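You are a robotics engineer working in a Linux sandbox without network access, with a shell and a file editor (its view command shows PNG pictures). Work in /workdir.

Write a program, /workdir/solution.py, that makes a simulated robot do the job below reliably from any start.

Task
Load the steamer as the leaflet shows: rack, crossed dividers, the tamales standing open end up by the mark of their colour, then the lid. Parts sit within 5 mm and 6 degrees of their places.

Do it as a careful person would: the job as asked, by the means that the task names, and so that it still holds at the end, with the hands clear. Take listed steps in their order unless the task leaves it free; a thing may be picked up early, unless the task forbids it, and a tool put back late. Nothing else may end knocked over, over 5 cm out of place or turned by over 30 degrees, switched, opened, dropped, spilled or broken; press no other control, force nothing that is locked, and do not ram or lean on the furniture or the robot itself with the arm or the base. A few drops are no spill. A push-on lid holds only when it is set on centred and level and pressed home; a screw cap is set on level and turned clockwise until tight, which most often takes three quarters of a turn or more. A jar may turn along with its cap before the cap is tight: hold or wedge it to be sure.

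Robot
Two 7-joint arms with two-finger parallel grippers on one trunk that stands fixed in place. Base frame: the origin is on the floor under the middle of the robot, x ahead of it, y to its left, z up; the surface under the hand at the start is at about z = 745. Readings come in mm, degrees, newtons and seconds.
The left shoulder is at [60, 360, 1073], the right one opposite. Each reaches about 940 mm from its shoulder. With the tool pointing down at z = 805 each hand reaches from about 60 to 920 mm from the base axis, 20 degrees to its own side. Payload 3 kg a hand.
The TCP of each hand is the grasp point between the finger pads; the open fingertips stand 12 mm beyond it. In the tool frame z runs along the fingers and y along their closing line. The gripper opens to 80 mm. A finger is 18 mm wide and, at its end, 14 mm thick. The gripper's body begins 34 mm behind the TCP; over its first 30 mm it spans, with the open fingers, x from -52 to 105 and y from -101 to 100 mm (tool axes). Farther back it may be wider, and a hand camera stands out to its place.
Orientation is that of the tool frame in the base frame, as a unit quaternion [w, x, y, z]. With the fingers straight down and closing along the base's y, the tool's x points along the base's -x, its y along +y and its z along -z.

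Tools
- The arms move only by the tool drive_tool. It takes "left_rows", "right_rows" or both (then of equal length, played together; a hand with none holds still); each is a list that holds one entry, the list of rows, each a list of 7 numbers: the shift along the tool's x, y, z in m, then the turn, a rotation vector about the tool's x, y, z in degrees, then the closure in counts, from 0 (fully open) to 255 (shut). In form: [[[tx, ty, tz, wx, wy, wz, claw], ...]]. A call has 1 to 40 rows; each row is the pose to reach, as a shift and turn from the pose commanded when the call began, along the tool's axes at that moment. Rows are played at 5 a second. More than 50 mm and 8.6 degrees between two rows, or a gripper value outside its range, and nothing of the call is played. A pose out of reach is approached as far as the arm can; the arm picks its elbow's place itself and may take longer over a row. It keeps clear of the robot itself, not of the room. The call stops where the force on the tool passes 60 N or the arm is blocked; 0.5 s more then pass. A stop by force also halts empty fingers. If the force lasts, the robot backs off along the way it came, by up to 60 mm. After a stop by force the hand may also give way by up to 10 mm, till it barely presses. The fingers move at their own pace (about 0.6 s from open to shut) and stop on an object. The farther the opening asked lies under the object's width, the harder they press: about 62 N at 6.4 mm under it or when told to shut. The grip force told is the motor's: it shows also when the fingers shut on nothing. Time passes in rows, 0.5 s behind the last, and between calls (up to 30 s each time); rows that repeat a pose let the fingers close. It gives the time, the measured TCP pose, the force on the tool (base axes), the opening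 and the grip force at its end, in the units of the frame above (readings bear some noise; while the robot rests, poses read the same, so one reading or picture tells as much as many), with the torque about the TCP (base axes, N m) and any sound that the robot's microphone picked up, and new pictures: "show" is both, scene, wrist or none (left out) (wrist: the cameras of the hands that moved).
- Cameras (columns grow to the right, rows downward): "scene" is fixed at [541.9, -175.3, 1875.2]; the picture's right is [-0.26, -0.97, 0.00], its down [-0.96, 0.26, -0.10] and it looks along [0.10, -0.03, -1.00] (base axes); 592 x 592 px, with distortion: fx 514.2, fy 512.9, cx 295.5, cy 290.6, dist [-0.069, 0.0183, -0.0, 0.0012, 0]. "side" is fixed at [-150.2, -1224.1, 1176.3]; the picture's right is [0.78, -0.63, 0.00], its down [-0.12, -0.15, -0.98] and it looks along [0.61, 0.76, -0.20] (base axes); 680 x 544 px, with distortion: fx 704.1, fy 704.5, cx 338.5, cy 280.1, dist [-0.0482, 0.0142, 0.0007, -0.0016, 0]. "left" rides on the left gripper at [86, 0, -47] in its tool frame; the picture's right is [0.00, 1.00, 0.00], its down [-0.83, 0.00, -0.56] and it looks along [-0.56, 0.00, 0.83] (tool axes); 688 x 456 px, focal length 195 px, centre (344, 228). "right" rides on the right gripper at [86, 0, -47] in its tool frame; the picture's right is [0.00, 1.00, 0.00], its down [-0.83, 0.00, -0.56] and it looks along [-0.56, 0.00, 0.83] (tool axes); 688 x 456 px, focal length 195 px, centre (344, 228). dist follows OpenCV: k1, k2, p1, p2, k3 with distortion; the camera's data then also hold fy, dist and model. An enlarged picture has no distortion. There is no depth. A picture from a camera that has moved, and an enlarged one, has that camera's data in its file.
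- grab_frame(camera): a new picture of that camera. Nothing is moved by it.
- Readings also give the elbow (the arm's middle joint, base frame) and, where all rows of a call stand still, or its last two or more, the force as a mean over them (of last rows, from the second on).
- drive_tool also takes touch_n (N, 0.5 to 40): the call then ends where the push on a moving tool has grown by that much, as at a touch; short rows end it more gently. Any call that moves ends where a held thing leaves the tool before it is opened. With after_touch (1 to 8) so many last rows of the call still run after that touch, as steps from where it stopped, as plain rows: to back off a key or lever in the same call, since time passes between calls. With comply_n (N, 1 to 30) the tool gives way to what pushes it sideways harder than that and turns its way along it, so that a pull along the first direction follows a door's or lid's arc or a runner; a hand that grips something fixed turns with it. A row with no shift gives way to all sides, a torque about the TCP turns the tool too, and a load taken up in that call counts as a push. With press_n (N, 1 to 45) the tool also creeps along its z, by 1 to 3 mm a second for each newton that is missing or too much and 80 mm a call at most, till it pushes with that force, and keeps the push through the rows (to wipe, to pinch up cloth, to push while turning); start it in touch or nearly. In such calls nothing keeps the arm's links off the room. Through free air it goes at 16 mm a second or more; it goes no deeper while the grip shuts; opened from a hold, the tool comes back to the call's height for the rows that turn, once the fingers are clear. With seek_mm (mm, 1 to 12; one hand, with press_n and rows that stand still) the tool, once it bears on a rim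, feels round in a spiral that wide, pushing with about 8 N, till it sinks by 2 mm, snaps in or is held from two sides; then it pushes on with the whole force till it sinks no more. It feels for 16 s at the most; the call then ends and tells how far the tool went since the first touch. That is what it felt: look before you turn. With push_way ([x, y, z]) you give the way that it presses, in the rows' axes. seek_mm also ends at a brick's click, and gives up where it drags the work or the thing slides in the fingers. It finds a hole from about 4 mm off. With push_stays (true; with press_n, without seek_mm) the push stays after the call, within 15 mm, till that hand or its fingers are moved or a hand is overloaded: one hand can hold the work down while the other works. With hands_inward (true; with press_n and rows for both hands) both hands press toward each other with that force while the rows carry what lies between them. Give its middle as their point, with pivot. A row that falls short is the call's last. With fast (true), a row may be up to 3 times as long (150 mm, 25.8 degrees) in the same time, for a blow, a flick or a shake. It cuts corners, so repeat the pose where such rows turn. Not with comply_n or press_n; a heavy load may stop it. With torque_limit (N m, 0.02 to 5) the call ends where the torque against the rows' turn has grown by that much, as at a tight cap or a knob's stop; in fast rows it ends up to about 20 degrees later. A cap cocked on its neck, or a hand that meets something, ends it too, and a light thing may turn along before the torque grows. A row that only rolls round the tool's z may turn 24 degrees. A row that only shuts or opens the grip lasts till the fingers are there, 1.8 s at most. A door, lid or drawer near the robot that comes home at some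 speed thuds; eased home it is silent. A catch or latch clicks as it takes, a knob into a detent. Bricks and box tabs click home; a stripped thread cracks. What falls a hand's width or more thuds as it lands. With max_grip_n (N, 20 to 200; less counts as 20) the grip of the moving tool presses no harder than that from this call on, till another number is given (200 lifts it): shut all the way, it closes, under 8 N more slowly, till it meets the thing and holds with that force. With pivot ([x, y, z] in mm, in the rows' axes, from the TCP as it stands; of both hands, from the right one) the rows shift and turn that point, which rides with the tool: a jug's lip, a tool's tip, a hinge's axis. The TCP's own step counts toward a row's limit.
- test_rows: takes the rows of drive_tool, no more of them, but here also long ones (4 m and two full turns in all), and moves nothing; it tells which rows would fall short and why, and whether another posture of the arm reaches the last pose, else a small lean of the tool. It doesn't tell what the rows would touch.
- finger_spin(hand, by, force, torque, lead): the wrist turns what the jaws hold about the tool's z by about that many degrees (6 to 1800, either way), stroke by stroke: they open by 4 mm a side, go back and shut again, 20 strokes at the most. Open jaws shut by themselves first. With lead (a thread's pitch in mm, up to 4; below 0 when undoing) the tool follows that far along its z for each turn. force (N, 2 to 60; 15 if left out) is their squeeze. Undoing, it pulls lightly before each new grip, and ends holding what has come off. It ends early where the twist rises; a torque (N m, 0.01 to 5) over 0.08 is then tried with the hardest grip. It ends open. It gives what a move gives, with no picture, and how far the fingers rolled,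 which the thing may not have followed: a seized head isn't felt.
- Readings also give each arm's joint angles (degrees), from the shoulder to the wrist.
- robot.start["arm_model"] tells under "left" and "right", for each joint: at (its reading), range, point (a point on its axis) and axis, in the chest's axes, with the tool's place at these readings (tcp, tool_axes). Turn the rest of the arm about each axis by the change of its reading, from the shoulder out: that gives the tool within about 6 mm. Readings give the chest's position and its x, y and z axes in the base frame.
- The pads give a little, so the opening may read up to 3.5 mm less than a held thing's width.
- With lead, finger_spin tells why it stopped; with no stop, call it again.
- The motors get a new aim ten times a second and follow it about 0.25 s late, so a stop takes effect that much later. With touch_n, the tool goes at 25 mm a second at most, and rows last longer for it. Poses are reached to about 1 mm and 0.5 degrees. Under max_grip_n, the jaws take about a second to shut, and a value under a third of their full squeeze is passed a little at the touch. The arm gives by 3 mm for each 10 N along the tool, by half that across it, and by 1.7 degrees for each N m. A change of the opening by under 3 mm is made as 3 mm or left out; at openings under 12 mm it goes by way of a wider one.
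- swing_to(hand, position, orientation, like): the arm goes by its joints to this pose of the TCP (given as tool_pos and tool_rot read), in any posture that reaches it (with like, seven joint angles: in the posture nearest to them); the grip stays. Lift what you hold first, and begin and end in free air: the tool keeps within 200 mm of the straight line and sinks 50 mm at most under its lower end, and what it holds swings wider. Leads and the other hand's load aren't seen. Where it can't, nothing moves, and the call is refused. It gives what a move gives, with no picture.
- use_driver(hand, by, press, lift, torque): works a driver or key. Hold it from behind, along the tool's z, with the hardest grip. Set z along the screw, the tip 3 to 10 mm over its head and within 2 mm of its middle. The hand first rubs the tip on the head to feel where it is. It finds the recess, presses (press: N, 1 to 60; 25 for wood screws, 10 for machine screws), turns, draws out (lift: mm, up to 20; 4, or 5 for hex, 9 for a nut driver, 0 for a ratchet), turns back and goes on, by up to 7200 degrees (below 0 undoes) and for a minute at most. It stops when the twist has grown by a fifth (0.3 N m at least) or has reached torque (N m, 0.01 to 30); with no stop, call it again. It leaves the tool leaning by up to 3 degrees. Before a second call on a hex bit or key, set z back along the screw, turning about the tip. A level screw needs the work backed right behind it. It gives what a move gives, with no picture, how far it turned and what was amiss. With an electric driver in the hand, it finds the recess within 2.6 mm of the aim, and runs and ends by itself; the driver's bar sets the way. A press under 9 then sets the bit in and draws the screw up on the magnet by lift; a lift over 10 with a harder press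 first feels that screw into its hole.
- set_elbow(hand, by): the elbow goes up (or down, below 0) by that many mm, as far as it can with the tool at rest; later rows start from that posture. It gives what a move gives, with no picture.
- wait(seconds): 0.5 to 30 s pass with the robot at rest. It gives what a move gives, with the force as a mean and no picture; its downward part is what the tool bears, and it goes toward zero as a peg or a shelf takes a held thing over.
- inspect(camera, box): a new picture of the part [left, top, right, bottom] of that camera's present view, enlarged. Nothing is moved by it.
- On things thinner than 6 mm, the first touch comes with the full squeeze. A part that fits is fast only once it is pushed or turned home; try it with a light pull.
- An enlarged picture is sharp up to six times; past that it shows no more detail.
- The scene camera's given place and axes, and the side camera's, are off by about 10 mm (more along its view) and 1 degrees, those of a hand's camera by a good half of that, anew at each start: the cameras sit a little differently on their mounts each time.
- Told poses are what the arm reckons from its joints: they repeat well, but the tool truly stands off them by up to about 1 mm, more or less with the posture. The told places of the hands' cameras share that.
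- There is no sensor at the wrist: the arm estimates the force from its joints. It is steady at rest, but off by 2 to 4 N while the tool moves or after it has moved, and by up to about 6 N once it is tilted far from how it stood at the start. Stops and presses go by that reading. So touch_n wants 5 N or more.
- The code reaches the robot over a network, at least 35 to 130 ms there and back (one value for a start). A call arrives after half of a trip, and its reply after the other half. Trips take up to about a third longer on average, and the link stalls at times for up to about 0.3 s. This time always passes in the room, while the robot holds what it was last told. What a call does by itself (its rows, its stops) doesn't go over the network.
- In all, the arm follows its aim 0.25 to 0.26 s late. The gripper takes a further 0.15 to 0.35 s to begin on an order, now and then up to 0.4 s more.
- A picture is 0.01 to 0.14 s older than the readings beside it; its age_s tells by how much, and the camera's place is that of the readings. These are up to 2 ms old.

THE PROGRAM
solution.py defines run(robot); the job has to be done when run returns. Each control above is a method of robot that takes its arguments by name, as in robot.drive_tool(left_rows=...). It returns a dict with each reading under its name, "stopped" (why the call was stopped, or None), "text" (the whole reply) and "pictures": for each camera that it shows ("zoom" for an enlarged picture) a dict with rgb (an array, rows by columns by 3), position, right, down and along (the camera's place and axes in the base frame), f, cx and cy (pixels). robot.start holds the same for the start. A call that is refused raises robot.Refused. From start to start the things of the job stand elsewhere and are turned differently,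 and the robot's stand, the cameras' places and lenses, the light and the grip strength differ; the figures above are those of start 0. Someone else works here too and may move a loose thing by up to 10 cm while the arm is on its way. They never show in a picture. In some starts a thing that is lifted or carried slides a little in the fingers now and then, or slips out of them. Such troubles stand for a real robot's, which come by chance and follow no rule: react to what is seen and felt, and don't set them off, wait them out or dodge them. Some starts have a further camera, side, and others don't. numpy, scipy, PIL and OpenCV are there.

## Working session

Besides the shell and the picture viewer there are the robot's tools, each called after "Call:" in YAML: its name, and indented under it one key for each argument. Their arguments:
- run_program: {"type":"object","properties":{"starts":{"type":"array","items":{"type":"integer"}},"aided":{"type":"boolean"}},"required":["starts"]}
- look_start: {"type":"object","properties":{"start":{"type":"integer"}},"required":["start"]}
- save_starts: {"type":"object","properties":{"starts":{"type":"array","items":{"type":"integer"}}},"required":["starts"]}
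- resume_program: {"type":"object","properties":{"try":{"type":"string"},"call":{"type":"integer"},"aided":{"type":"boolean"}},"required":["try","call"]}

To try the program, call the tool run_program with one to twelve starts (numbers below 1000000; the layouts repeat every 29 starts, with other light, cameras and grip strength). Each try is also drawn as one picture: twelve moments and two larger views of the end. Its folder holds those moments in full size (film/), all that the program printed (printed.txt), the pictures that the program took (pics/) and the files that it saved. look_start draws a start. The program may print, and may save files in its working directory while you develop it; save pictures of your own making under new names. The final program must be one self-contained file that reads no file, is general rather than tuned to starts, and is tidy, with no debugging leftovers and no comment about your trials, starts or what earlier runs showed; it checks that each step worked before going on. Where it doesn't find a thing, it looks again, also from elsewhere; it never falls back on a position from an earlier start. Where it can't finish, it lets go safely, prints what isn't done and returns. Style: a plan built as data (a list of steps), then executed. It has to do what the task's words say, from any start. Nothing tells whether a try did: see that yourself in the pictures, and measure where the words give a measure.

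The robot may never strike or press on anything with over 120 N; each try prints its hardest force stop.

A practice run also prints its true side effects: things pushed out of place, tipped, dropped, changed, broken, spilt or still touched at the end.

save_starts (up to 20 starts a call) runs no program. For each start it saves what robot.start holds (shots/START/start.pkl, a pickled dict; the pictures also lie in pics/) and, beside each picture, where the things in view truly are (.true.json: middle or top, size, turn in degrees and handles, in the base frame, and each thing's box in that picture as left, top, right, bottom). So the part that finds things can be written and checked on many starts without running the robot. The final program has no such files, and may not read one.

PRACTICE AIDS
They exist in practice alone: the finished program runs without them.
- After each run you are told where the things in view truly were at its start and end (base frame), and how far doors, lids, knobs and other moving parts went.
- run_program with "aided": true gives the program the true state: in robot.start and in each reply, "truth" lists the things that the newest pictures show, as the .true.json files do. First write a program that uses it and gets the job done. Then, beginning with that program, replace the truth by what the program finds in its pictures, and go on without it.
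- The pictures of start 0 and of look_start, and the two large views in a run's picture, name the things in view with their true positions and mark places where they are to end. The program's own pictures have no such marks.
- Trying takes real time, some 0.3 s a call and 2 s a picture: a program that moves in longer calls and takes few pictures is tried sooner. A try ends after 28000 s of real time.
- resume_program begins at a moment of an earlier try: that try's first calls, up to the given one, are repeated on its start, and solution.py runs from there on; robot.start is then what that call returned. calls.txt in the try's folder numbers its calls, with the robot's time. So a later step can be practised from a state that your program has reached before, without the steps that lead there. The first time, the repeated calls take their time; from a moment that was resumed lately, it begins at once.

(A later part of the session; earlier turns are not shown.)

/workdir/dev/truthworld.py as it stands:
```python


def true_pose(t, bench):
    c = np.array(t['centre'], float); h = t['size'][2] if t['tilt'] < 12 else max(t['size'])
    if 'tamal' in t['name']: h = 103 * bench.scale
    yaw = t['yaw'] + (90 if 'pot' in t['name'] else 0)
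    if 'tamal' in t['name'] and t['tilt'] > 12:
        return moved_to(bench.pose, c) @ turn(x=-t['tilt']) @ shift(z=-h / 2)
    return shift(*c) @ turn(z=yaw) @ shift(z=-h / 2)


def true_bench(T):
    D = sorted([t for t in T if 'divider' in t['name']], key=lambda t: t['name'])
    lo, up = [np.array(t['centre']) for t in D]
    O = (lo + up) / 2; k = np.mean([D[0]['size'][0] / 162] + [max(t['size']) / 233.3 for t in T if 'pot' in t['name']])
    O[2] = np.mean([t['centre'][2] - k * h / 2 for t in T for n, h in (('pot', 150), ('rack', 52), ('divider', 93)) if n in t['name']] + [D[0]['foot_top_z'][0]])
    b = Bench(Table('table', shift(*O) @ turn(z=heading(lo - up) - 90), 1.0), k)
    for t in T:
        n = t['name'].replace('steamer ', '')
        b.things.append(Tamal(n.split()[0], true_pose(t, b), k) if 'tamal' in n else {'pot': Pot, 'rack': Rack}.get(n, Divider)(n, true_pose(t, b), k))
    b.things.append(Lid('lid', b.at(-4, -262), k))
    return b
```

```bash
kill -- -$(cat /tmp/bash_jobs.1000/31cd2dd1d862/pid) 2>/dev/null; cd /workdir; ls; ls src dev runs; wc -l src/*; cat build.sh
```

```text
build.sh
dev
mont.py
pics
runs
shots
solution.py
src
start0
v
dev:
base0.py
c1.py
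c2.py
cal.pkl
dbg_lean.py
dims.json
dims.py
e1.py
e2.py
e3.py
ed.py
fake.py
layouts.py
lib.py
log.py
moves.py
plan_all.py
room.py
s1.py
s2.py
s3.py
s4.py
stub.py
t.py
truthworld.py
x1.py

runs:
003_start0
004_start1
005_start1
005_start18
005_start24
006_start0
007_start0
008_start0
009_start0
010_start0
011_start0
011_start1
011_start18
011_start21
011_start23
011_start28
011_start4
011_start6
011_start7
011_start9
012_start0
013_start0
014_start28
014_start5
015_start0
015_start14
015_start18
015_start24
015_start3
015_start4
015_start5
015_start7
016_start3
016_start7
017_start3
017_start7
018_start14
018_start3
018_start32
018_start36
018_start7
019_start3
019_start32
020_start3
020_start61
020_start90
021_start3
021_start36
021_start43
021_start61
021_start90
022_start3
022_start36
022_start90
023_start36
023_start90
024_start36
024_start61
024_start90
025_start90
026_start90
027_start32
027_start36
027_start61
027_start90
028_start29
028_start30
028_start36
028_start39
028_start45
028_start47
028_start48
028_start50
028_start51
028_start52
028_start53
028_start57

src:
00_header.py
10_geometry.py
15_edges.py
20_things.py
30_planner.py
40_arm.py
50_view.py
60_eyes.py
80_job.py
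   21 src/00_header.py
   98 src/10_geometry.py
   56 src/15_edges.py
  294 src/20_things.py
  228 src/30_planner.py
  111 src/40_arm.py
  202 src/50_view.py
  192 src/60_eyes.py
  188 src/80_job.py
 1390 total
#!/bin/bash
# build.sh stub | dev | final
cd /workdir
case $1 in
stub) cat src/[0-5]*.py dev/truthworld.py dev/stub.py src/80_job.py dev/log.py > solution.py;;
dev) cat src/*.py dev/log.py $2 > solution.py;;
final) cat src/*.py > solution.py;;
esac
python3 -c "import ast;ast.parse(open('solution.py').read())"; wc -l solution.py
```

```bash
cd /workdir; cat src/00_header.py src/10_geometry.py src/15_edges.py src/20_things.py
```

```text
"""Load the tamal steamer: rack, crossed dividers, twelve tamales and the lid.

The plan is a list of steps (make_plan). Each step looks at its thing, chooses
an arm and a grasp that keep clear of everything else, carries the thing, and
looks again to see that it sits where it should.
"""
from collections import namedtuple

import cv2
import numpy as np
from numpy.linalg import inv, norm
from scipy.optimize import least_squares
from scipy.spatial.transform import Rotation


class Setback(Exception):
    """Something did not go as planned: look again and try anew."""


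class GiveUp(Exception):
    """The step cannot be done."""


# ---------------------------------------------------------------------------
# Poses (4 x 4 matrices) and shapes, in mm and degrees
# ---------------------------------------------------------------------------

UP = np.array([0.0, 0.0, 1.0])


def shift(x=0.0, y=0.0, z=0.0):
    pose = np.eye(4)
    pose[:3, 3] = x, y, z
    return pose


def turn(x=0.0, y=0.0, z=0.0):
    """The turn by a rotation vector."""
    pose = np.eye(4)
    pose[:3, :3] = cv2.Rodrigues(np.radians([x, y, z]))[0]
    return pose


def turn_of(pose):
    return Rotation.from_matrix(pose[:3, :3]).as_rotvec(degrees=True)


def place_of(poses):
    return poses[..., :3, 3]


def lean_of(poses):
    """The angle between a pose's z axis and the vertical."""
    return np.degrees(np.arccos(np.clip(poses[..., 2, 2], -1, 1)))


def heading(vector):
    return np.degrees(np.arctan2(vector[1], vector[0]))


def raised(poses, by):
    return shift(z=by) @ poses


def moved_to(pose, place):
    return shift(*(np.asarray(place) - place_of(pose))) @ pose


def gap(pose, other):
    return norm(place_of(pose) - place_of(other), axis=-1)


def apply(pose, points):
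    return np.asarray(points) @ pose[:3, :3].T + pose[:3, 3]


def dot(vectors, others):
    return np.einsum("...i,...i", vectors, others)


def unit(vectors):
    return vectors / np.maximum(np.sqrt(dot(vectors, vectors)), 1e-9)[..., None]


def wrapped(angle, middle=0.0):
    return (angle - middle + 180) % 360 - 180 + middle


def grid(*axes):
    """All combinations of the values given, one in a row."""
    return np.stack(np.meshgrid(*axes, indexing="ij"), -1).reshape(-1, len(axes)).astype(float)


def ring(radius, z, angles):
    """Points on level circles about the z axis."""
    angles = np.radians(angles)
    return np.stack(np.broadcast_arrays(radius * np.cos(angles), radius * np.sin(angles), z), -1)


def tool_pose(place, yaw, tilt=0.0):
    """Fingers down, then tilted about their closing line; above 0 the camera's side rises."""
    return shift(*place) @ turn(z=yaw) @ turn(y=180 + tilt)


def signed_distance(beyond):
    return norm(np.maximum(beyond, 0), axis=-1) + np.minimum(beyond.max(-1), 0)


def box(xs, ys, zs):
    """A solid, as the function that tells how far points are from it."""
    low, high = np.transpose([xs, ys, zs])
    return lambda points: signed_distance(np.maximum(low - points, points - high))


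def cylinder(radius, zs, bore=-np.inf):
    def distance(points):
        flat = np.stack([np.hypot(points[:, 0], points[:, 1]), points[:, 2]], -1)
        return signed_distance(np.maximum((bore, zs[0]) - flat, flat - (radius, zs[1])))
    return distance


# ---------------------------------------------------------------------------
# Edges, by which things are known in pictures. An edge is four vectors: a
# point, the way along it, the way inward, and how the inner side differs in
# shade (lightness, red against green, yellow against blue). One with no way
# along it is a spot on a surface, with the shade that this surface has.
# ---------------------------------------------------------------------------

def shades_of(rgb):
    red, green, blue = np.moveaxis(np.log(rgb + 15), -1, 0)
    return np.stack([1.3 * np.log(rgb.mean(axis=-1) + 30), 2 * (red - green), red + green - 2 * blue], -1)


UNLIKE, LIGHTER, DARKER = (0, 0, 0), (1, 0, 0), (-1, 0, 0)


def edges_of(points, along, inward, shade=UNLIKE):
    return np.stack(np.broadcast_arrays(points, along, inward, unit(np.array(shade))), -2).reshape(-1, 4, 3)


def stretch(start, end, count):
    """Points on a straight line, short of its ends, and its direction."""
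    return np.linspace(start, end, count + 2)[1:-1], np.subtract(end, start)


def circle(radius, z, angles):
    """Points on a level circle and its directions there."""
    return ring(radius, z, angles), ring(1, 0, np.add(angles, 90))


def border(corners, count, shade=UNLIKE):
    """The edges from corner to corner round the origin."""
    return np.concatenate([edges_of(*stretch(start, end, count), -np.add(start, end) * [1, 1, 0], shade)
                           for start, end in zip(corners, corners[1:])])


def disc(radius, z, count, shade=UNLIKE):
    angles = np.arange(count) * 360 / count
    return edges_of(*circle(radius, z, angles), -ring(1, 0, angles), shade)


def tube(points, along, radius, eye, shade=UNLIKE):
    """Both outlines of a round rod."""
    aside = unit(np.cross(along, eye - points)) * np.reshape(radius, (-1, 1)) * [[[1]], [[-1]]]
    return edges_of(points + aside, along, -aside, shade)


def spots(points, shade):
    return np.stack(np.broadcast_arrays(points, 0, 0, shade), -2).reshape(-1, 4, 3)


def facing(edges, eye, outward=1):
    """Those edges on an upright round wall that face the eye."""
    points = edges[:, 0]
    return edges[outward * dot(unit(points * [1, 1, 0]), unit(eye - points)) > 0.2]


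# ---------------------------------------------------------------------------
# The things. Their proportions are given here; their scale is measured.
# A thing's frame has its origin in the middle of its foot, with z upward.
# ---------------------------------------------------------------------------

FINGERTIP = 12.0
WORK_HEIGHT = 745.0

Grasp = namedtuple("Grasp", "hold width cost")  # hold: the tool's pose in the thing's frame


class Thing:
    height = radius = 0.0
    solids = ()
    spins = np.arange(0, 360, 10)  # turns about its axis that leave it the same
    stretches = (np.eye(3),)       # ways in which it may be out of round
    slip = (8, 0, 6, 0, 10, 0)     # by what shifts and turns of the tool it may give in the fingers
    roughness = 0.4                # how far its true edges stray from those given here
    least_likeness = 0.25          # in pictures, if it is really there
    falls = (0.0,)                 # heights over its place at which it may be let go
    fall_cost = 0.0                # for each mm

    def __init__(self, name, pose, scale):
        self.name, self.pose, self.scale = name, pose, scale
        self.seat = None           # its pose in the pot's frame, once it is in
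        self.stretch = np.eye(3)

    def play(self):
        """By what shifts and turns it is sought round the pose at which it is expected."""
        return 10, 10, 0, 0, 0, 0

    def distance(self, points):
        own = apply(inv(self.pose), points) / self.scale
        return self.scale * np.min([solid(own) for solid in self.solids], axis=0)

    @property
    def extent(self):
        """No part of it is farther from its middle."""
        return self.scale * (self.radius + self.height / 2)

    @property
    def frame(self):
        """Its axes, at its middle."""
        return moved_to(self.pose, self.middle(self.pose))

    def middle(self, pose):
        return apply(pose, [0, 0, self.scale * self.height / 2])

    def hull(self, margin=0.0):
        """Points round the thing's foot and top."""
        heights = [[-margin], [self.scale * self.height + margin]]
        rims = ring(self.scale * self.radius + margin, heights, range(0, 360, 30))
        return apply(self.pose, rims).reshape(-1, 3)

    def from_above(self, depth, tilt, x=0.0):
        """The hold whose pads cover the top of the thing to this depth."""
        pinch = tool_pose((x, 0, self.scale * self.height - depth / 2), 0, tilt)
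        return pinch @ shift(z=depth / 2 * np.cos(np.radians(tilt)) - FINGERTIP)


class Hand(Thing):
    """The robot's own hand, in the tool's frame. Its edges are those of the black pads."""
    radius = 170.0

    def __init__(self, pose, width):
        super().__init__("hand", pose, 1.0)
        self.half = width / 2
        self.solids = [box((-24, 24), (-103, 103), (-130, -34))]
        for side in (np.array([1, 1]), np.array([-1, -1])):
            self.solids += [box((-10, 10), sorted(side * np.add(ys, self.half)), zs)
                            for ys, zs in (((0, 15), (-8, 12)), ((3, 26), (-34, -8)))]

    def hull(self, margin=0.0):
        return apply(self.pose, grid((-1, 1), (-1, 1), (-1, 1)) * np.add((9, self.half + 14, 12), margin))

    def edges(self, eye):
        front, back, root, tip, x = self.half + 1, self.half + 9.3, -7.2, 7.75, 9.0
        pad = np.concatenate([
            edges_of(*stretch((x, back, root), (x, back, tip - 1), 12), (0, -1, 0), DARKER),
            edges_of(*stretch((x, back - 0.6, root), (-x, back - 0.6, root), 12), (0, -1, 0), DARKER),
            edges_of(*stretch((x, front, tip), (x, back - 1, tip), 8), (0, 0, -1), DARKER),
            edges_of(*stretch((-x, front, root), (-x, back - 1, root), 8), (1, 0, 0), DARKER)])
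        return np.concatenate([pad, pad * [1, -1, 1]])


class Pot(Thing):
    """Its handles lie along x."""
    height, radius = 150.0, 85.5
    solids = (cylinder(85.5, (0, 150), bore=82),
              box((82, 118), (-29, 29), (0, 116)), box((-118, -82), (-29, 29), (0, 116)))
    marks = {"green": -45, "red": 45, "pink": 135, "yellow": 225}
    mark_shades = {"green": (0, -1, 0.5), "red": (0, 1, 0.3), "pink": (0.2, 1, -0.2), "yellow": (0.2, 0.2, 1)}
    shelf = 29.5                   # the height of the rack's plate in it

    def play(self):
        return 10, 10, 0, 0, 0, 6

    def edges(self, eye):
        rim = tube(*circle(84.55, 150.25, range(0, 360, 8)), 2.33, eye, LIGHTER)
        rim[norm(rim[:, 0, :2], axis=1) > 84.55, 3] = UNLIKE
        parts = [rim]
        for colour, middle in self.marks.items():
            ends, span = middle + np.array([-20.1, 20.1]), middle + np.linspace(-14, 14, 5)
            for radius, foot, outward in ((81.9, 131, -1), (85.5, 125.2, 1)):
                sides = ring(radius, np.linspace(foot + 2, 142, 5)[:, None], ends)
                mark = [edges_of(sides, UP, ring(1, 0, ends + [90, -90]), self.mark_shades[colour]),
                        edges_of(*circle(radius, foot, span), UP, self.mark_shades[colour])]
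                parts.append(facing(np.concatenate(mark), eye, outward))
        return np.concatenate(parts)

    def part_seats(self):
        heights_and_turns = {"rack": (3.5, 0), "lower divider": (self.shelf, 90),
                             "upper divider": (self.shelf, 0), "lid": (143, 0)}
        return {name: shift(z=self.scale * z) @ turn(z=yaw)
                for name, (z, yaw) in heights_and_turns.items()}

    def tamal_seats(self, colour):
        """The three seats by a mark: two at the wall, then the inner one."""
        seats = self.scale * np.array([(20.5, 60.5, self.shelf), (60.5, 20.5, self.shelf),
                                       (25.8, 25.8, self.shelf)])
        return [turn(z=self.marks[colour] - 45) @ shift(*seat) for seat in seats]


class Rack(Thing):
    height, radius = 52.0, 75.0
    solids = (cylinder(75, (0, 26)), cylinder(7.5, (0, 52)))
    falls, fall_cost = np.arange(54, 92, 1.5), 1.0  # the hand is wider than the pot

    def edges(self, eye):
        return np.concatenate([disc(75.15, 27.5, 48), tube(*stretch(30 * UP, 52 * UP, 6), 7.3, eye, DARKER)])

    def grasps(self, pose):
        return [Grasp(self.from_above(9, tilt), 14 * self.scale, 0) for tilt in range(0, 42, 3)]


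class Divider(Thing):
    """It stands along x."""
    height, radius = 93.0, 81.0
    solids = (box((-81, 81), (-1.2, 1.2), (0, 93)),)
    spins, slip, least_likeness = (0, 180), (20, 0, 10, 0, 10, 0), 0.15
    falls, fall_cost = (1.0, 3.0, 5.0, 8.0, 12.0, 16.0, 22.0), 0.2

    def play(self):
        return 8, 4, 0, 0, 0, 2

    def edges(self, eye):
        lines = [((81, 0, 93), (8, 0, 93), 9), ((81, 0, 0), (81, 0, 93), 9)]
        half = np.concatenate([stretch(*line)[0] for line in lines])
        along = np.repeat([stretch(*line)[1] for line in lines], 9, axis=0)
        return np.concatenate([tube(half * [side, 1, 1], along, 1.1, eye) for side in (-1, 1)]
                              + [edges_of(*stretch((-81, 0, 0), (81, 0, 0), 16), UP)])

    def grasps(self, pose):
        return [Grasp(self.from_above(13, tilt, x), 2.0, abs(x) / 12)
                for tilt in sorted(range(-20, 35, 5), key=abs) for x in (-13, 13, -26, 26, -40, 40, -54, 54)]


class Lid(Thing):
    height, radius = 42.0, 88.0
    solids = (cylinder(88, (0, 14)), cylinder(55, (0, 24)), cylinder(16, (0, 42)))

    def edges(self, eye):
        return np.concatenate([disc(88.2, 11.1, 36), disc(77.6, 11.7, 24),
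                               facing(disc(15.25, 42.6, 30, DARKER), eye * [1, 1, 0], -1)])

    def grasps(self, pose):
        return [Grasp(self.from_above(13, tilt), 30 * self.scale, 0) for tilt in range(0, 36, 4)]


class Tamal(Thing):
    height, radius = 103.0, 16.5
    solids = (cylinder(16.5, (0, 78)), cylinder(14, (0, 91)), cylinder(12.5, (0, 103)))
    shades = {"green": (0, -0.28, 0.84), "red": (0, 1.05, 1.03), "pink": (0, 0.69, 0.47), "yellow": (0, 0.29, 1.21)}
    stretches = [(turn(z=angle) @ np.diag([1.11, 0.92, 1, 1]) @ turn(z=-angle))[:3, :3]
                 for angle in range(0, 180, 30)]
    roughness, least_likeness = 0.9, 0.17
    falls, fall_cost = (2.0, 3.5, 5.0, 7.0, 9.5, 12.0, 14.0, 17.0), 0.5

    def __init__(self, colour, pose, scale):
        super().__init__(colour + " tamal", pose, scale)
        self.colour = colour

    def play(self):
        return super().play() if lean_of(self.pose) < 4 else (9, 9, 9, 10, 10, 0)

    def edges(self, eye):
        eye = eye @ inv(self.stretch)
        shade, front = self.shades[self.colour], heading(eye)
        heights, radii = np.array([(16, 15.6), (26, 16.3), (36, 16.3), (56, 16.3), (63, 16.4),
                                   (70, 16.2), (77, 15.8), (84, 15.0)]).T
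        flanks = tube(np.outer(heights, UP), UP, radii, eye)
        string = tube(*circle(16, 48.5, front + np.linspace(-65, 65, 6)), 1.2, eye, (1, 0, -0.3))
        near = front + np.linspace(-60, 60, 5)
        far = near + 180
        mouth = edges_of(*circle(11.5, 97, near), ring(1, 0, far), DARKER)
        filling = edges_of(*circle(7.5, 93.5, far), ring(1, 0, near), LIGHTER)
        colour = spots(ring(16, [[30], [58], [68]], near[1:4]), shade), spots(ring(3, 94, far[::2]), shade)
        edges = np.concatenate([flanks, string, mouth, filling, *colour])
        edges[:, :3] = edges[:, :3] @ self.stretch
        return edges

    def grasps(self, pose):
        if lean_of(pose) < 12:
            return [Grasp(self.from_above(10, tilt), 24 * self.scale, 0)
                    for tilt in sorted(range(-25, 40, 5), key=abs)]
        return [Grasp(tool_pose((0, 0, z * self.scale), 0, side * tilt) @ shift(z=-3),
                      31 * self.scale, 0) for z, tilt, side in grid((46, 58), range(40, 130, 8), (-1, 1))]


class Table(Thing):
    """The table with the furniture round it. Its frame lies over it, as high as the board."""
    radius = 450.0
    top = ((-273, 400), (-435, 435), (-800, -10))
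    solids = (box((-276, 600), (459, 1200), (-800, 1200)),    # fridge
              box((-90, 600), (-1200, -436), (-800, 175)),    # counter
              box((108, 400), (170, 440), (-10, 140)),        # tub
              box((140, 400), (-260, 260), (-10, 100)),       # leaflet
              box((190, 400), (-260, 260), (-10, 400)),
              box((105, 400), (-433, -180), (-10, 60)))       # cloth

    def hull(self, margin=0.0):
        return apply(self.pose, grid((-280, 110), (-450, 450), (0, margin)))

    def edges(self, eye):
        (front, _), (right, left), (_, z) = self.top
        corners = [(0, right, z), (front, right, z), (front, 0, z), (front, left, z), (100, left, z)]
        return border(corners, 15, (0, 1, 1))


class Bench(Thing):
    """The board with all that stands on it. Its frame lies between the dividers' stands, x ahead."""
    radius = 400.0
    board = ((-220.8, 88.5), (-366.5, 364), (-9.5, 0))
    cups = grid((-197, -130), (-311, -244, -177, 177, 244, 311), (0,))
    slots = {"lower divider": 132.7, "upper divider": -132.7}
    stands = grid((-55, 55), list(slots.values()), (0,))

    def __init__(self, table, scale):
        super().__init__("board", table.pose, scale)
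        self.table, self.things = table, []

    def hull(self, margin=0.0):
        return self.table.hull(margin)

    def edges(self, eye):
        return border(grid(*self.board[:2], [0])[[0, 1, 3, 2, 0]], 24)

    def named(self, name):
        return [thing for thing in self.things if thing.name == name]

    @property
    def pot(self):
        return self.named("pot")[0]

    def follow_pot(self):
        for thing in self.things:
            if thing.seat is not None:
                thing.pose = self.pot.pose @ thing.seat

    def at(self, x, y, z=0.0):
        return self.pose @ shift(*self.scale * np.array([x, y, z]))

    def level(self, height):
        return self.pose[2, 3] + self.scale * height

    def ground(self, places):
        """The points on the board, the table or the rack in the pot right under these places."""
        own = apply(inv(self.pose), places) * [1, 1, 0]
        own[..., 2] = np.where(box(*self.board)(own / self.scale) > 0, Table.top[2][1], 0)
        for rack in self.named("rack"):
            over = norm((places - place_of(rack.pose))[..., :2], axis=-1) < rack.scale * rack.radius
            own[..., 2] = np.where(over & (rack.seat is not None), self.scale * Pot.shelf, own[..., 2])
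        return apply(self.pose, own)

    def distance(self, points, near, without=(), flat=True):
        """How far points are from all solids (flat: board and table too); exact up to `near`."""
        own = apply(inv(self.pose), points)
        found = self.table.distance(points)
        if flat:
            found = np.minimum(found, box(*Table.top)(apply(inv(self.table.pose), points)))
        low = own[:, 2] < 35 + near
        on_board = own[low] / self.scale
        cup, stand = cylinder(23, (0, 22)), box((-12, 12), (-10, 10), (0, 32))
        fixtures = [cup(on_board - at) for at in self.cups]
        fixtures += [stand(on_board - at) for at in self.stands]
        fixtures += [box(*self.board)(on_board)] if flat else []
        found[low] = np.minimum(found[low], self.scale * np.min(fixtures, axis=0))
        for thing in self.things:
            if thing not in without:
                close = norm(points - thing.middle(thing.pose), axis=-1) < thing.extent + near
                found[close] = np.minimum(found[close], thing.distance(points[close]))
        return found
```

```bash
cd /workdir; cat src/30_planner.py src/40_arm.py
```

```text
# ---------------------------------------------------------------------------
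# Choosing arms, grasps and ways. "Room" is a distance from an obstacle or a
# joint's limit, in units of the least that is safe: 1 or more will do.
# ---------------------------------------------------------------------------

SHOULDERS = {"left": np.array([60.0, 360.0, 1073.0]), "right": np.array([60.0, -360.0, 1073.0])}
MIRROR = {"left": -1, "right": 1}  # the way in which an arm's joints count
UPPER_ARM, FOREARM, FOREARM_KINK, WRIST_OFFSET, HAND_LENGTH = 326.6, 392.8, 12.1, 88.0, 207.0
ROLL_MIDDLE, ROLL_RANGE = -45.0, 164.0
AMPLE_ROOM = 5.0
APPROACH_PLAY, RELEASE_PLAY = 16.0, 6.0  # how much wider than the thing the fingers open

Posture = namedtuple("Posture", "room roll balls")
Move = namedtuple("Move", "cost side grasp pick target")


def hand_balls(opening):
    """Balls that cover the hand: x, y, z in the tool's frame, radius and safe distance."""
    def balls(xs, ys, z, radius=0, safe=3):
        return grid(xs, ys, [z], [radius], [safe])

    parts = []
    for z, thickness, count in ((12, 14.5, 6), (3, 14.5, 2), (-6, 14.5, 2), (-12, 18.3, 2),
                                (-18, 22, 2), (-24, 26, 2)):
        across = opening / 2 + np.linspace(0, thickness, count)
        parts.append(balls(np.linspace(-9, 9, count + 1), np.r_[across, -across], z, safe=1.3))
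    for z, half, count in ((-34, 19, 27), (-45, 24, 27), (-70, 29, 9), (-100, 31, 3)):
        parts.append(balls((-half, half), np.linspace(-103, 103, count), z))
    parts += [balls([0], np.linspace(-103, 103, 11), -34), balls((-9, 9), (-103, 103), -34),
              balls((-40, -46, -52), np.linspace(-20, 20, 6), -47), balls([-52], (-20, 0, 20), -84),
              balls([93], [0], -65.5, 20, 4), balls((45, 65), [0], -80, 16, 4),
              balls([0], [0], -130, 48, 6), balls([0], [0], -185, 50, 6),
              balls([0], [0], -240, 52, 6)]
    return np.concatenate(parts)


def posture(side, tools):
    """How the arm stands, elbow up, at each of the tool's poses."""
    shoulder, along = SHOULDERS[side], tools[:, :3, 2]
    back = place_of(tools) - HAND_LENGTH * along
    forearm = unit(unit(back - shoulder) - 0.3 * UP)
    for _ in range(4):
        out = unit(forearm - along * dot(forearm, along)[:, None])
        wrist = back - WRIST_OFFSET * out
        span, line = norm(wrist - shoulder, axis=-1), unit(wrist - shoulder)
        over = unit(UP - line * line[:, 2:])
        cosine = (FOREARM ** 2 + span ** 2 - UPPER_ARM ** 2) / (2 * FOREARM * span)
        dip = np.arccos(np.clip(cosine, -1, 1))[:, None] + np.radians(FOREARM_KINK)
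        forearm = line * np.cos(dip) - over * np.sin(dip)
    hinge, x_axis = np.cross(out, along), tools[:, :3, 0]
    twist = np.degrees(np.arccos(np.clip(dot(hinge, np.cross(over, line)), -1, 1)))
    bend = np.degrees(np.arccos(np.clip(dot(forearm, along), -1, 1)))
    roll = wrapped(heading([-dot(out, x_axis), MIRROR[side] * dot(hinge, x_axis)]), ROLL_MIDDLE)
    room = np.min([(UPPER_ARM + FOREARM - span) / 8, (span - 230) / 20, (120 - twist) / 15,
                   (bend - 9) / 4, (ROLL_RANGE - abs(roll - ROLL_MIDDLE)) / 7], axis=0)
    bulge = MIRROR[side] * hinge
    links = ((wrist, 56), (wrist + 80 * bulge, 50), (wrist + 70 * bulge - 100 * forearm, 42),
             (wrist - 200 * forearm, 62), (wrist - 300 * forearm, 66))
    balls = np.stack([np.c_[at, np.tile([radius, 10], (len(at), 1))] for at, radius in links], 1)
    return Posture(room, roll, balls)


def room_at(bench, side, tools, opening, without=()):
    """The room of arm and hand at each of the tool's poses."""
    room, _, arm = posture(side, tools)
    hand = hand_balls(opening)
    reached = np.flatnonzero(room > 0.5)
    for first in range(0, len(reached), 200):
        some = reached[first:first + 200]
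        balls = np.concatenate([np.tile(hand, (len(some), 1, 1)), arm[some]], axis=1)
        balls[:, :len(hand), :3] = (hand[:, :3] @ tools[some, :3, :3].transpose(0, 2, 1)
                                    + place_of(tools[some])[:, None])
        points, radius, safe = np.split(balls.reshape(-1, 5), [3, 4], axis=1)
        free = bench.distance(points, (radius + AMPLE_ROOM * safe)[:, 0], without)[:, None] - radius
        room[some] = np.minimum(room[some], (free / safe).reshape(len(some), -1).min(axis=1))
    return np.minimum(room, AMPLE_ROOM)


def best_holds(bench, side, thing, poses, hold, opening, clear_level):
    """For each pose of the thing: the cost and the tool's pose of the best way to hold it so.

    The arm also has to reach the height at which the thing's foot is at clear_level.
    """
    spins = np.array([turn(z=angle) for angle in thing.spins])
    tools = (poses[:, None] @ spins @ hold).reshape(-1, 4, 4)
    lifted = tools.copy()
    lifted[:, 2, 3] += np.repeat(np.maximum(clear_level - poses[:, 2, 3], 0), len(spins))
    handy = (abs(tools[:, 2, 1]) < 0.3) & (lean_of(tools) > 120)
    room = np.where(handy, posture(side, lifted).room, 0)
    fit = room >= 1
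    room[fit] = np.minimum(room[fit], room_at(bench, side, tools[fit], opening, [thing]))
    costs = ((180 - lean_of(tools)) / 30) ** 2 + 20 * tools[:, 2, 1] ** 2
    costs = np.where(room >= 1, costs + 6 / np.maximum(room, 1) ** 2, np.inf)
    best = costs.reshape(len(poses), -1).argmin(axis=1) + len(spins) * np.arange(len(poses))
    return costs[best], tools[best]


def best_release(bench, side, thing, targets, grasp):
    """The cost, the target and the tool's pose of the best way to set a held thing down."""
    options = [(cost + thing.fall_cost * fall, pose, raised(pose, fall))
               for pose, cost, falls in targets for fall in falls]
    extra, poses, released = map(np.array, zip(*options))
    costs, tools = best_holds(bench, side, thing, released, grasp.hold,
                              grasp.width + RELEASE_PLAY, bench.level(Pot.height + 10))
    best = np.argmin(costs + extra)
    return costs[best] + extra[best], poses[best], tools[best]


def best_moves(bench, thing, poses, targets):
    """For each pose of the thing, the best move from there to one of the targets."""
    moves = [Move(np.inf, None, None, None, None)] * len(poses)
    for side in SHOULDERS if targets and len(poses) else ():
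        for grasp in thing.grasps(poses[0]):
            costs, picks = best_holds(bench, side, thing, np.array(poses), grasp.hold,
                                      grasp.width + APPROACH_PLAY, bench.level(Tamal.height + 10))
            if any(costs + grasp.cost < [move.cost for move in moves]):
                onward, target, _ = best_release(bench, side, thing, targets, grasp)
                moves = [Move(cost, side, grasp, pick, target) if cost < move.cost else move
                         for move, cost, pick in zip(moves, costs + grasp.cost + onward, picks)]
    return moves


def free_spots(bench, tamal, lying):
    """Poses in which a tamal may be set down on the bare board."""
    spots = [bench.at(x, y) for x, y in grid(range(-195, 30, 27), range(-300, 301, 20))]
    length = tamal.scale * tamal.height
    if lying:
        flat = shift(z=tamal.scale * tamal.radius) @ turn(y=90) @ shift(z=-length / 2)
        spots = [spot @ turn(z=yaw) @ flat for spot in spots[::3] for yaw in range(0, 360, 20)]
    axes = np.array([apply(spot, np.outer(np.linspace(0, length, 6), UP)) for spot in spots])
    axes[..., 2] = bench.level(24)
    free = bench.distance(axes.reshape(-1, 3), 60, [tamal], flat=False).reshape(len(spots), -1)
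    return [spot for spot, least in zip(spots, free.min(axis=1)) if least > 30]


def next_move(bench, thing, place):
    """The move to the thing's place, or, where none does it, to a spot for a new grasp."""
    targets = [(place, 0.0, thing.falls)]
    move = best_moves(bench, thing, [thing.pose], targets)[0]
    for lying in (False, True) if isinstance(thing, Tamal) else ():
        if move.cost == np.inf:
            spots = free_spots(bench, thing, lying)
            onward = best_moves(bench, thing, spots, targets)
            targets = [(spot, then.cost, thing.falls[:1])
                       for spot, then in zip(spots, onward) if then.cost < np.inf]
            move = best_moves(bench, thing, [thing.pose], targets)[0]
    return move


def loading_spot(bench):
    """Where the pot is within reach and lets the hand get at the dividers beside it."""
    pot, start = bench.pot, bench.pot.pose
    options = []
    for x, y in grid((-135, -150, -165), (-30, -15, 0, 15, 30)):
        goal = place_of(bench.at(x, y))
        way = np.linspace(place_of(start), goal, 6)[1:] + [0, 0, 60]
        if bench.distance(way, 130, [pot], flat=False).min() > 98 * pot.scale:
            pot.pose = moved_to(start, goal)
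            parts = [(bench.named(name)[0], seat) for name, seat in pot.part_seats().items()]
            cost = sum(best_moves(bench, part, [part.pose],
                                  [(pot.pose @ seat, 0.0, part.falls)])[0].cost
                       for part, seat in parts if isinstance(part, Divider))
            options.append((cost + (-135 - x) / 12 + (y / 20) ** 2, pot.pose))
    pot.pose = start
    return min(options, key=lambda option: option[0], default=(np.inf, start))[1]


def best_slide(bench, goal):
    """The arm, and its pose on the pot's rim, that draws or pushes the pot straight to a goal."""
    pot = bench.pot
    way = place_of(goal) - place_of(pot.pose)
    rim = shift(83.75 * pot.scale) @ turn(z=90)
    tools = np.array([shift(*place_of(pot.pose)) @ turn(z=heading(way) + behind) @ rim
                      @ turn(z=flip) @ pot.from_above(18, tilt)
                      for behind, tilt, flip in grid((0, 180), (0, 15), (0, 180))])
    options = []
    for side in SHOULDERS:
        room = np.min([room_at(bench, side, by @ tools, 24, [pot])
                       for by in (shift(), shift(*way), shift(z=60))], axis=0)
        options += [(min(free, 3) - index / 8, side, tool)
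                    for index, (free, tool) in enumerate(zip(room, tools)) if free >= 1]
    if not options:
        raise GiveUp("no hand gets at the pot's rim")
    return max(options, key=lambda option: option[0])[1:]


def between(side, start, goal, shares):
    """The tool's poses on a straight way, turning the way round that the wrist allows."""
    ends = []
    for pose, roll in zip((start, goal), posture(side, np.array([start, goal])).roll):
        swing = unit(np.cross(-UP, pose[:3, 2])) * (180 - lean_of(pose))
        yaw = heading(-(turn(*-swing) @ pose)[:3, 0])
        yaw = wrapped(yaw, heading(place_of(pose) - SHOULDERS[side]) - MIRROR[side] * roll)
        ends.append(np.r_[place_of(pose), swing, yaw])
    mixed = ends[0] + np.outer(shares, ends[1] - ends[0])
    return np.array([shift(*m[:3]) @ turn(*m[3:6]) @ tool_pose((0, 0, 0), m[6]) for m in mixed])


def way_up(side, pose, level):
    """Poses that lead straight up to a level, but last toward the shoulder if reach ends."""
    top = raised(pose, max(level - pose[2, 3], 0))
    inward = unit((SHOULDERS[side] - place_of(top)) * [1, 1, 0])
    tops = np.array([shift(*inward * by) @ top for by in range(0, 61, 6)])
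    first = np.argmax(posture(side, tops).room >= 0.9)
    if first == 0:
        return [top]
    return [raised(pose, max(level - 65 - pose[2, 3], 0)), tops[first]]


def way_across(bench, side, start, goal, opening, without):
    """Poses that lead from start to goal, drawn toward the open front where room is short."""
    front = place_of(bench.at(-290, 170 if side == "left" else -100, 300))
    ways = []
    for share in (0, 0.15, 0.3, 0.5, 0.75, 1):
        corners = [start] + [shift(*share * (front - place_of(pose))) @ pose
                             for pose in (start, goal) if share] + [goal]
        poses = np.concatenate([between(side, a, b, np.linspace(0, 1, 20))
                                for a, b in zip(corners, corners[1:])])
        room = room_at(bench, side, poses, opening, without)
        if room.min() >= min(room[0], room[-1], 2.5) - 0.2:
            return corners[1:]
        ways.append((room.min(), corners[1:]))
    room, way = max(ways, key=lambda option: option[0])
    if room < 0.5:
        raise Setback("the arm has no free way")
    return way


# ---------------------------------------------------------------------------
# The arms
# ---------------------------------------------------------------------------

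class Arm:
    def __init__(self, robot, side):
        self.robot, self.side = robot, side
        self.held = self.hold = None  # the thing in the hand, and the tool's pose in its frame
        self.read(robot.start)
        self.aim, self.opening = self.pose, self.width  # as asked; pose and width as measured
        self.parked = False

    def read(self, reply):
        w, x, y, z = reply[self.side + "_tool_rot"]
        self.pose = shift(*reply[self.side + "_tool_pos"])
        self.pose[:3, :3] = Rotation.from_quat([x, y, z, w]).as_matrix()
        self.width = reply[self.side + "_gripper_width"]
        self.elbow = np.array(reply[self.side + "_elbow"])
        if self.held:
            self.held.pose = self.pose @ inv(self.hold)

    def drive(self, poses, **options):
        """Play the poses as rows; tell whether they ran to their end."""
        claw = float(np.clip(255 * (1 - self.opening / 80), 0, 255))
        rows = [[*(place_of(step) / 1000).round(7).tolist(), *turn_of(step).round(4).tolist(), claw]
                for step in inv(self.aim) @ np.array(poses)]
        reply = self.robot.drive_tool(**{self.side + "_rows": [rows]}, **options)
        self.read(reply)
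        self.aim = moved_to(poses[-1], place_of(self.pose)) if reply["stopped"] else poses[-1]
        self.parked = False
        return not reply["stopped"]

    def try_go(self, goal, pace=45.0, **options):
        """Go straight to a pose, easing in and out, by `pace` mm a row at the most."""
        way = between(self.side, self.aim, goal, np.linspace(0, 1, 21))
        angle = 20 * max(norm(turn_of(step)) for step in inv(way[:-1]) @ way[1:])
        length = gap(self.aim, goal)
        count = int(max(1.5 * length / pace, 1.5 * angle / 8.2, np.sqrt(length / 3))) + 1
        if count > 40:
            return self.try_go(way[10], pace, **options) and self.try_go(goal, pace, **options)
        shares = np.arange(1, count + 1) / count
        done = self.drive(between(self.side, self.aim, goal, shares ** 2 * (3 - 2 * shares)), **options)
        # Rows start from the robot's own aim, which is not told: let the readings correct ours.
        miss = inv(self.aim) @ self.pose
        trust = 1.0 if norm(place_of(miss)) > 5 or norm(turn_of(miss)) > 2 else 0.25
        self.aim = self.aim @ shift(*trust * place_of(miss)) @ turn(*trust * turn_of(miss))
        return done

    def go(self, *goals, **options):
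        for goal in goals:
            if not self.try_go(goal, **options):
                raise Setback("the %s hand met something" % self.side)
            if gap(self.pose, goal) > 8:
                raise Setback("the %s hand fell short" % self.side)

    def settle(self, goal, within=0.5, **options):
        """Go to a pose until the tool, and what it holds, stand right over their places."""
        points = apply(inv(self.pose), self.held.hull()) if self.held else np.zeros((1, 3))
        for attempt in range(6):
            self.go(raised(goal, 0.6 * (attempt % 2)), **options)
            if norm((apply(self.pose, points) - apply(goal, points))[:, :2], axis=1).max() < within:
                return
            within += 0.05

    def open_to(self, width):
        if abs(width - self.opening) >= 3:
            self.opening = width
            self.drive([self.aim])

    def grip(self, squeeze):
        self.opening = 0
        self.drive([self.aim] * 2, max_grip_n=squeeze)

    def release(self):
        self.held = None
        self.open_to(self.width + RELEASE_PLAY)

    def lift_elbow(self):
        """Bring the elbow back up where it has swung aside."""
        shoulder = SHOULDERS[self.side]
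        wrist = posture(self.side, self.pose[None]).balls[0, 0, :3]
        line = unit(wrist - shoulder)
        out = self.elbow - shoulder - line * dot(self.elbow - shoulder, line)
        top = unit(UP - line * line[2]) * norm(out)
        if norm(top - out) > 90:
            self.read(self.robot.set_elbow(hand=self.side, by=float(top[2] - out[2])))

    def travel_level(self, bench, pose):
        """The height of the tool at which it and its load pass over everything on the bench."""
        balls = hand_balls(self.width)
        lowest = np.min(apply(pose, balls[:, :3])[:, 2] - balls[:, 3])
        if self.held:
            lowest = min(lowest, apply(pose @ inv(self.pose), self.held.hull())[:, 2].min())
        return bench.level(Pot.height + 22) + pose[2, 3] - lowest

    def rise(self, bench):
        level = self.travel_level(bench, self.aim)
        if level > self.aim[2, 3] + 3:
            self.go(*way_up(self.side, self.aim, level), pace=30)

    def travel(self, bench, goal):
        """Go up, across and straight down to a pose."""
        self.rise(bench)
        *down, over = way_up(self.side, goal, self.travel_level(bench, goal))
        for corner in way_across(bench, self.side, self.aim, over, self.width, [self.held]):
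            self.go(corner)
            self.lift_elbow()
        if gap(over, goal) > 0.5:
            self.go(*down, goal, pace=25)
```

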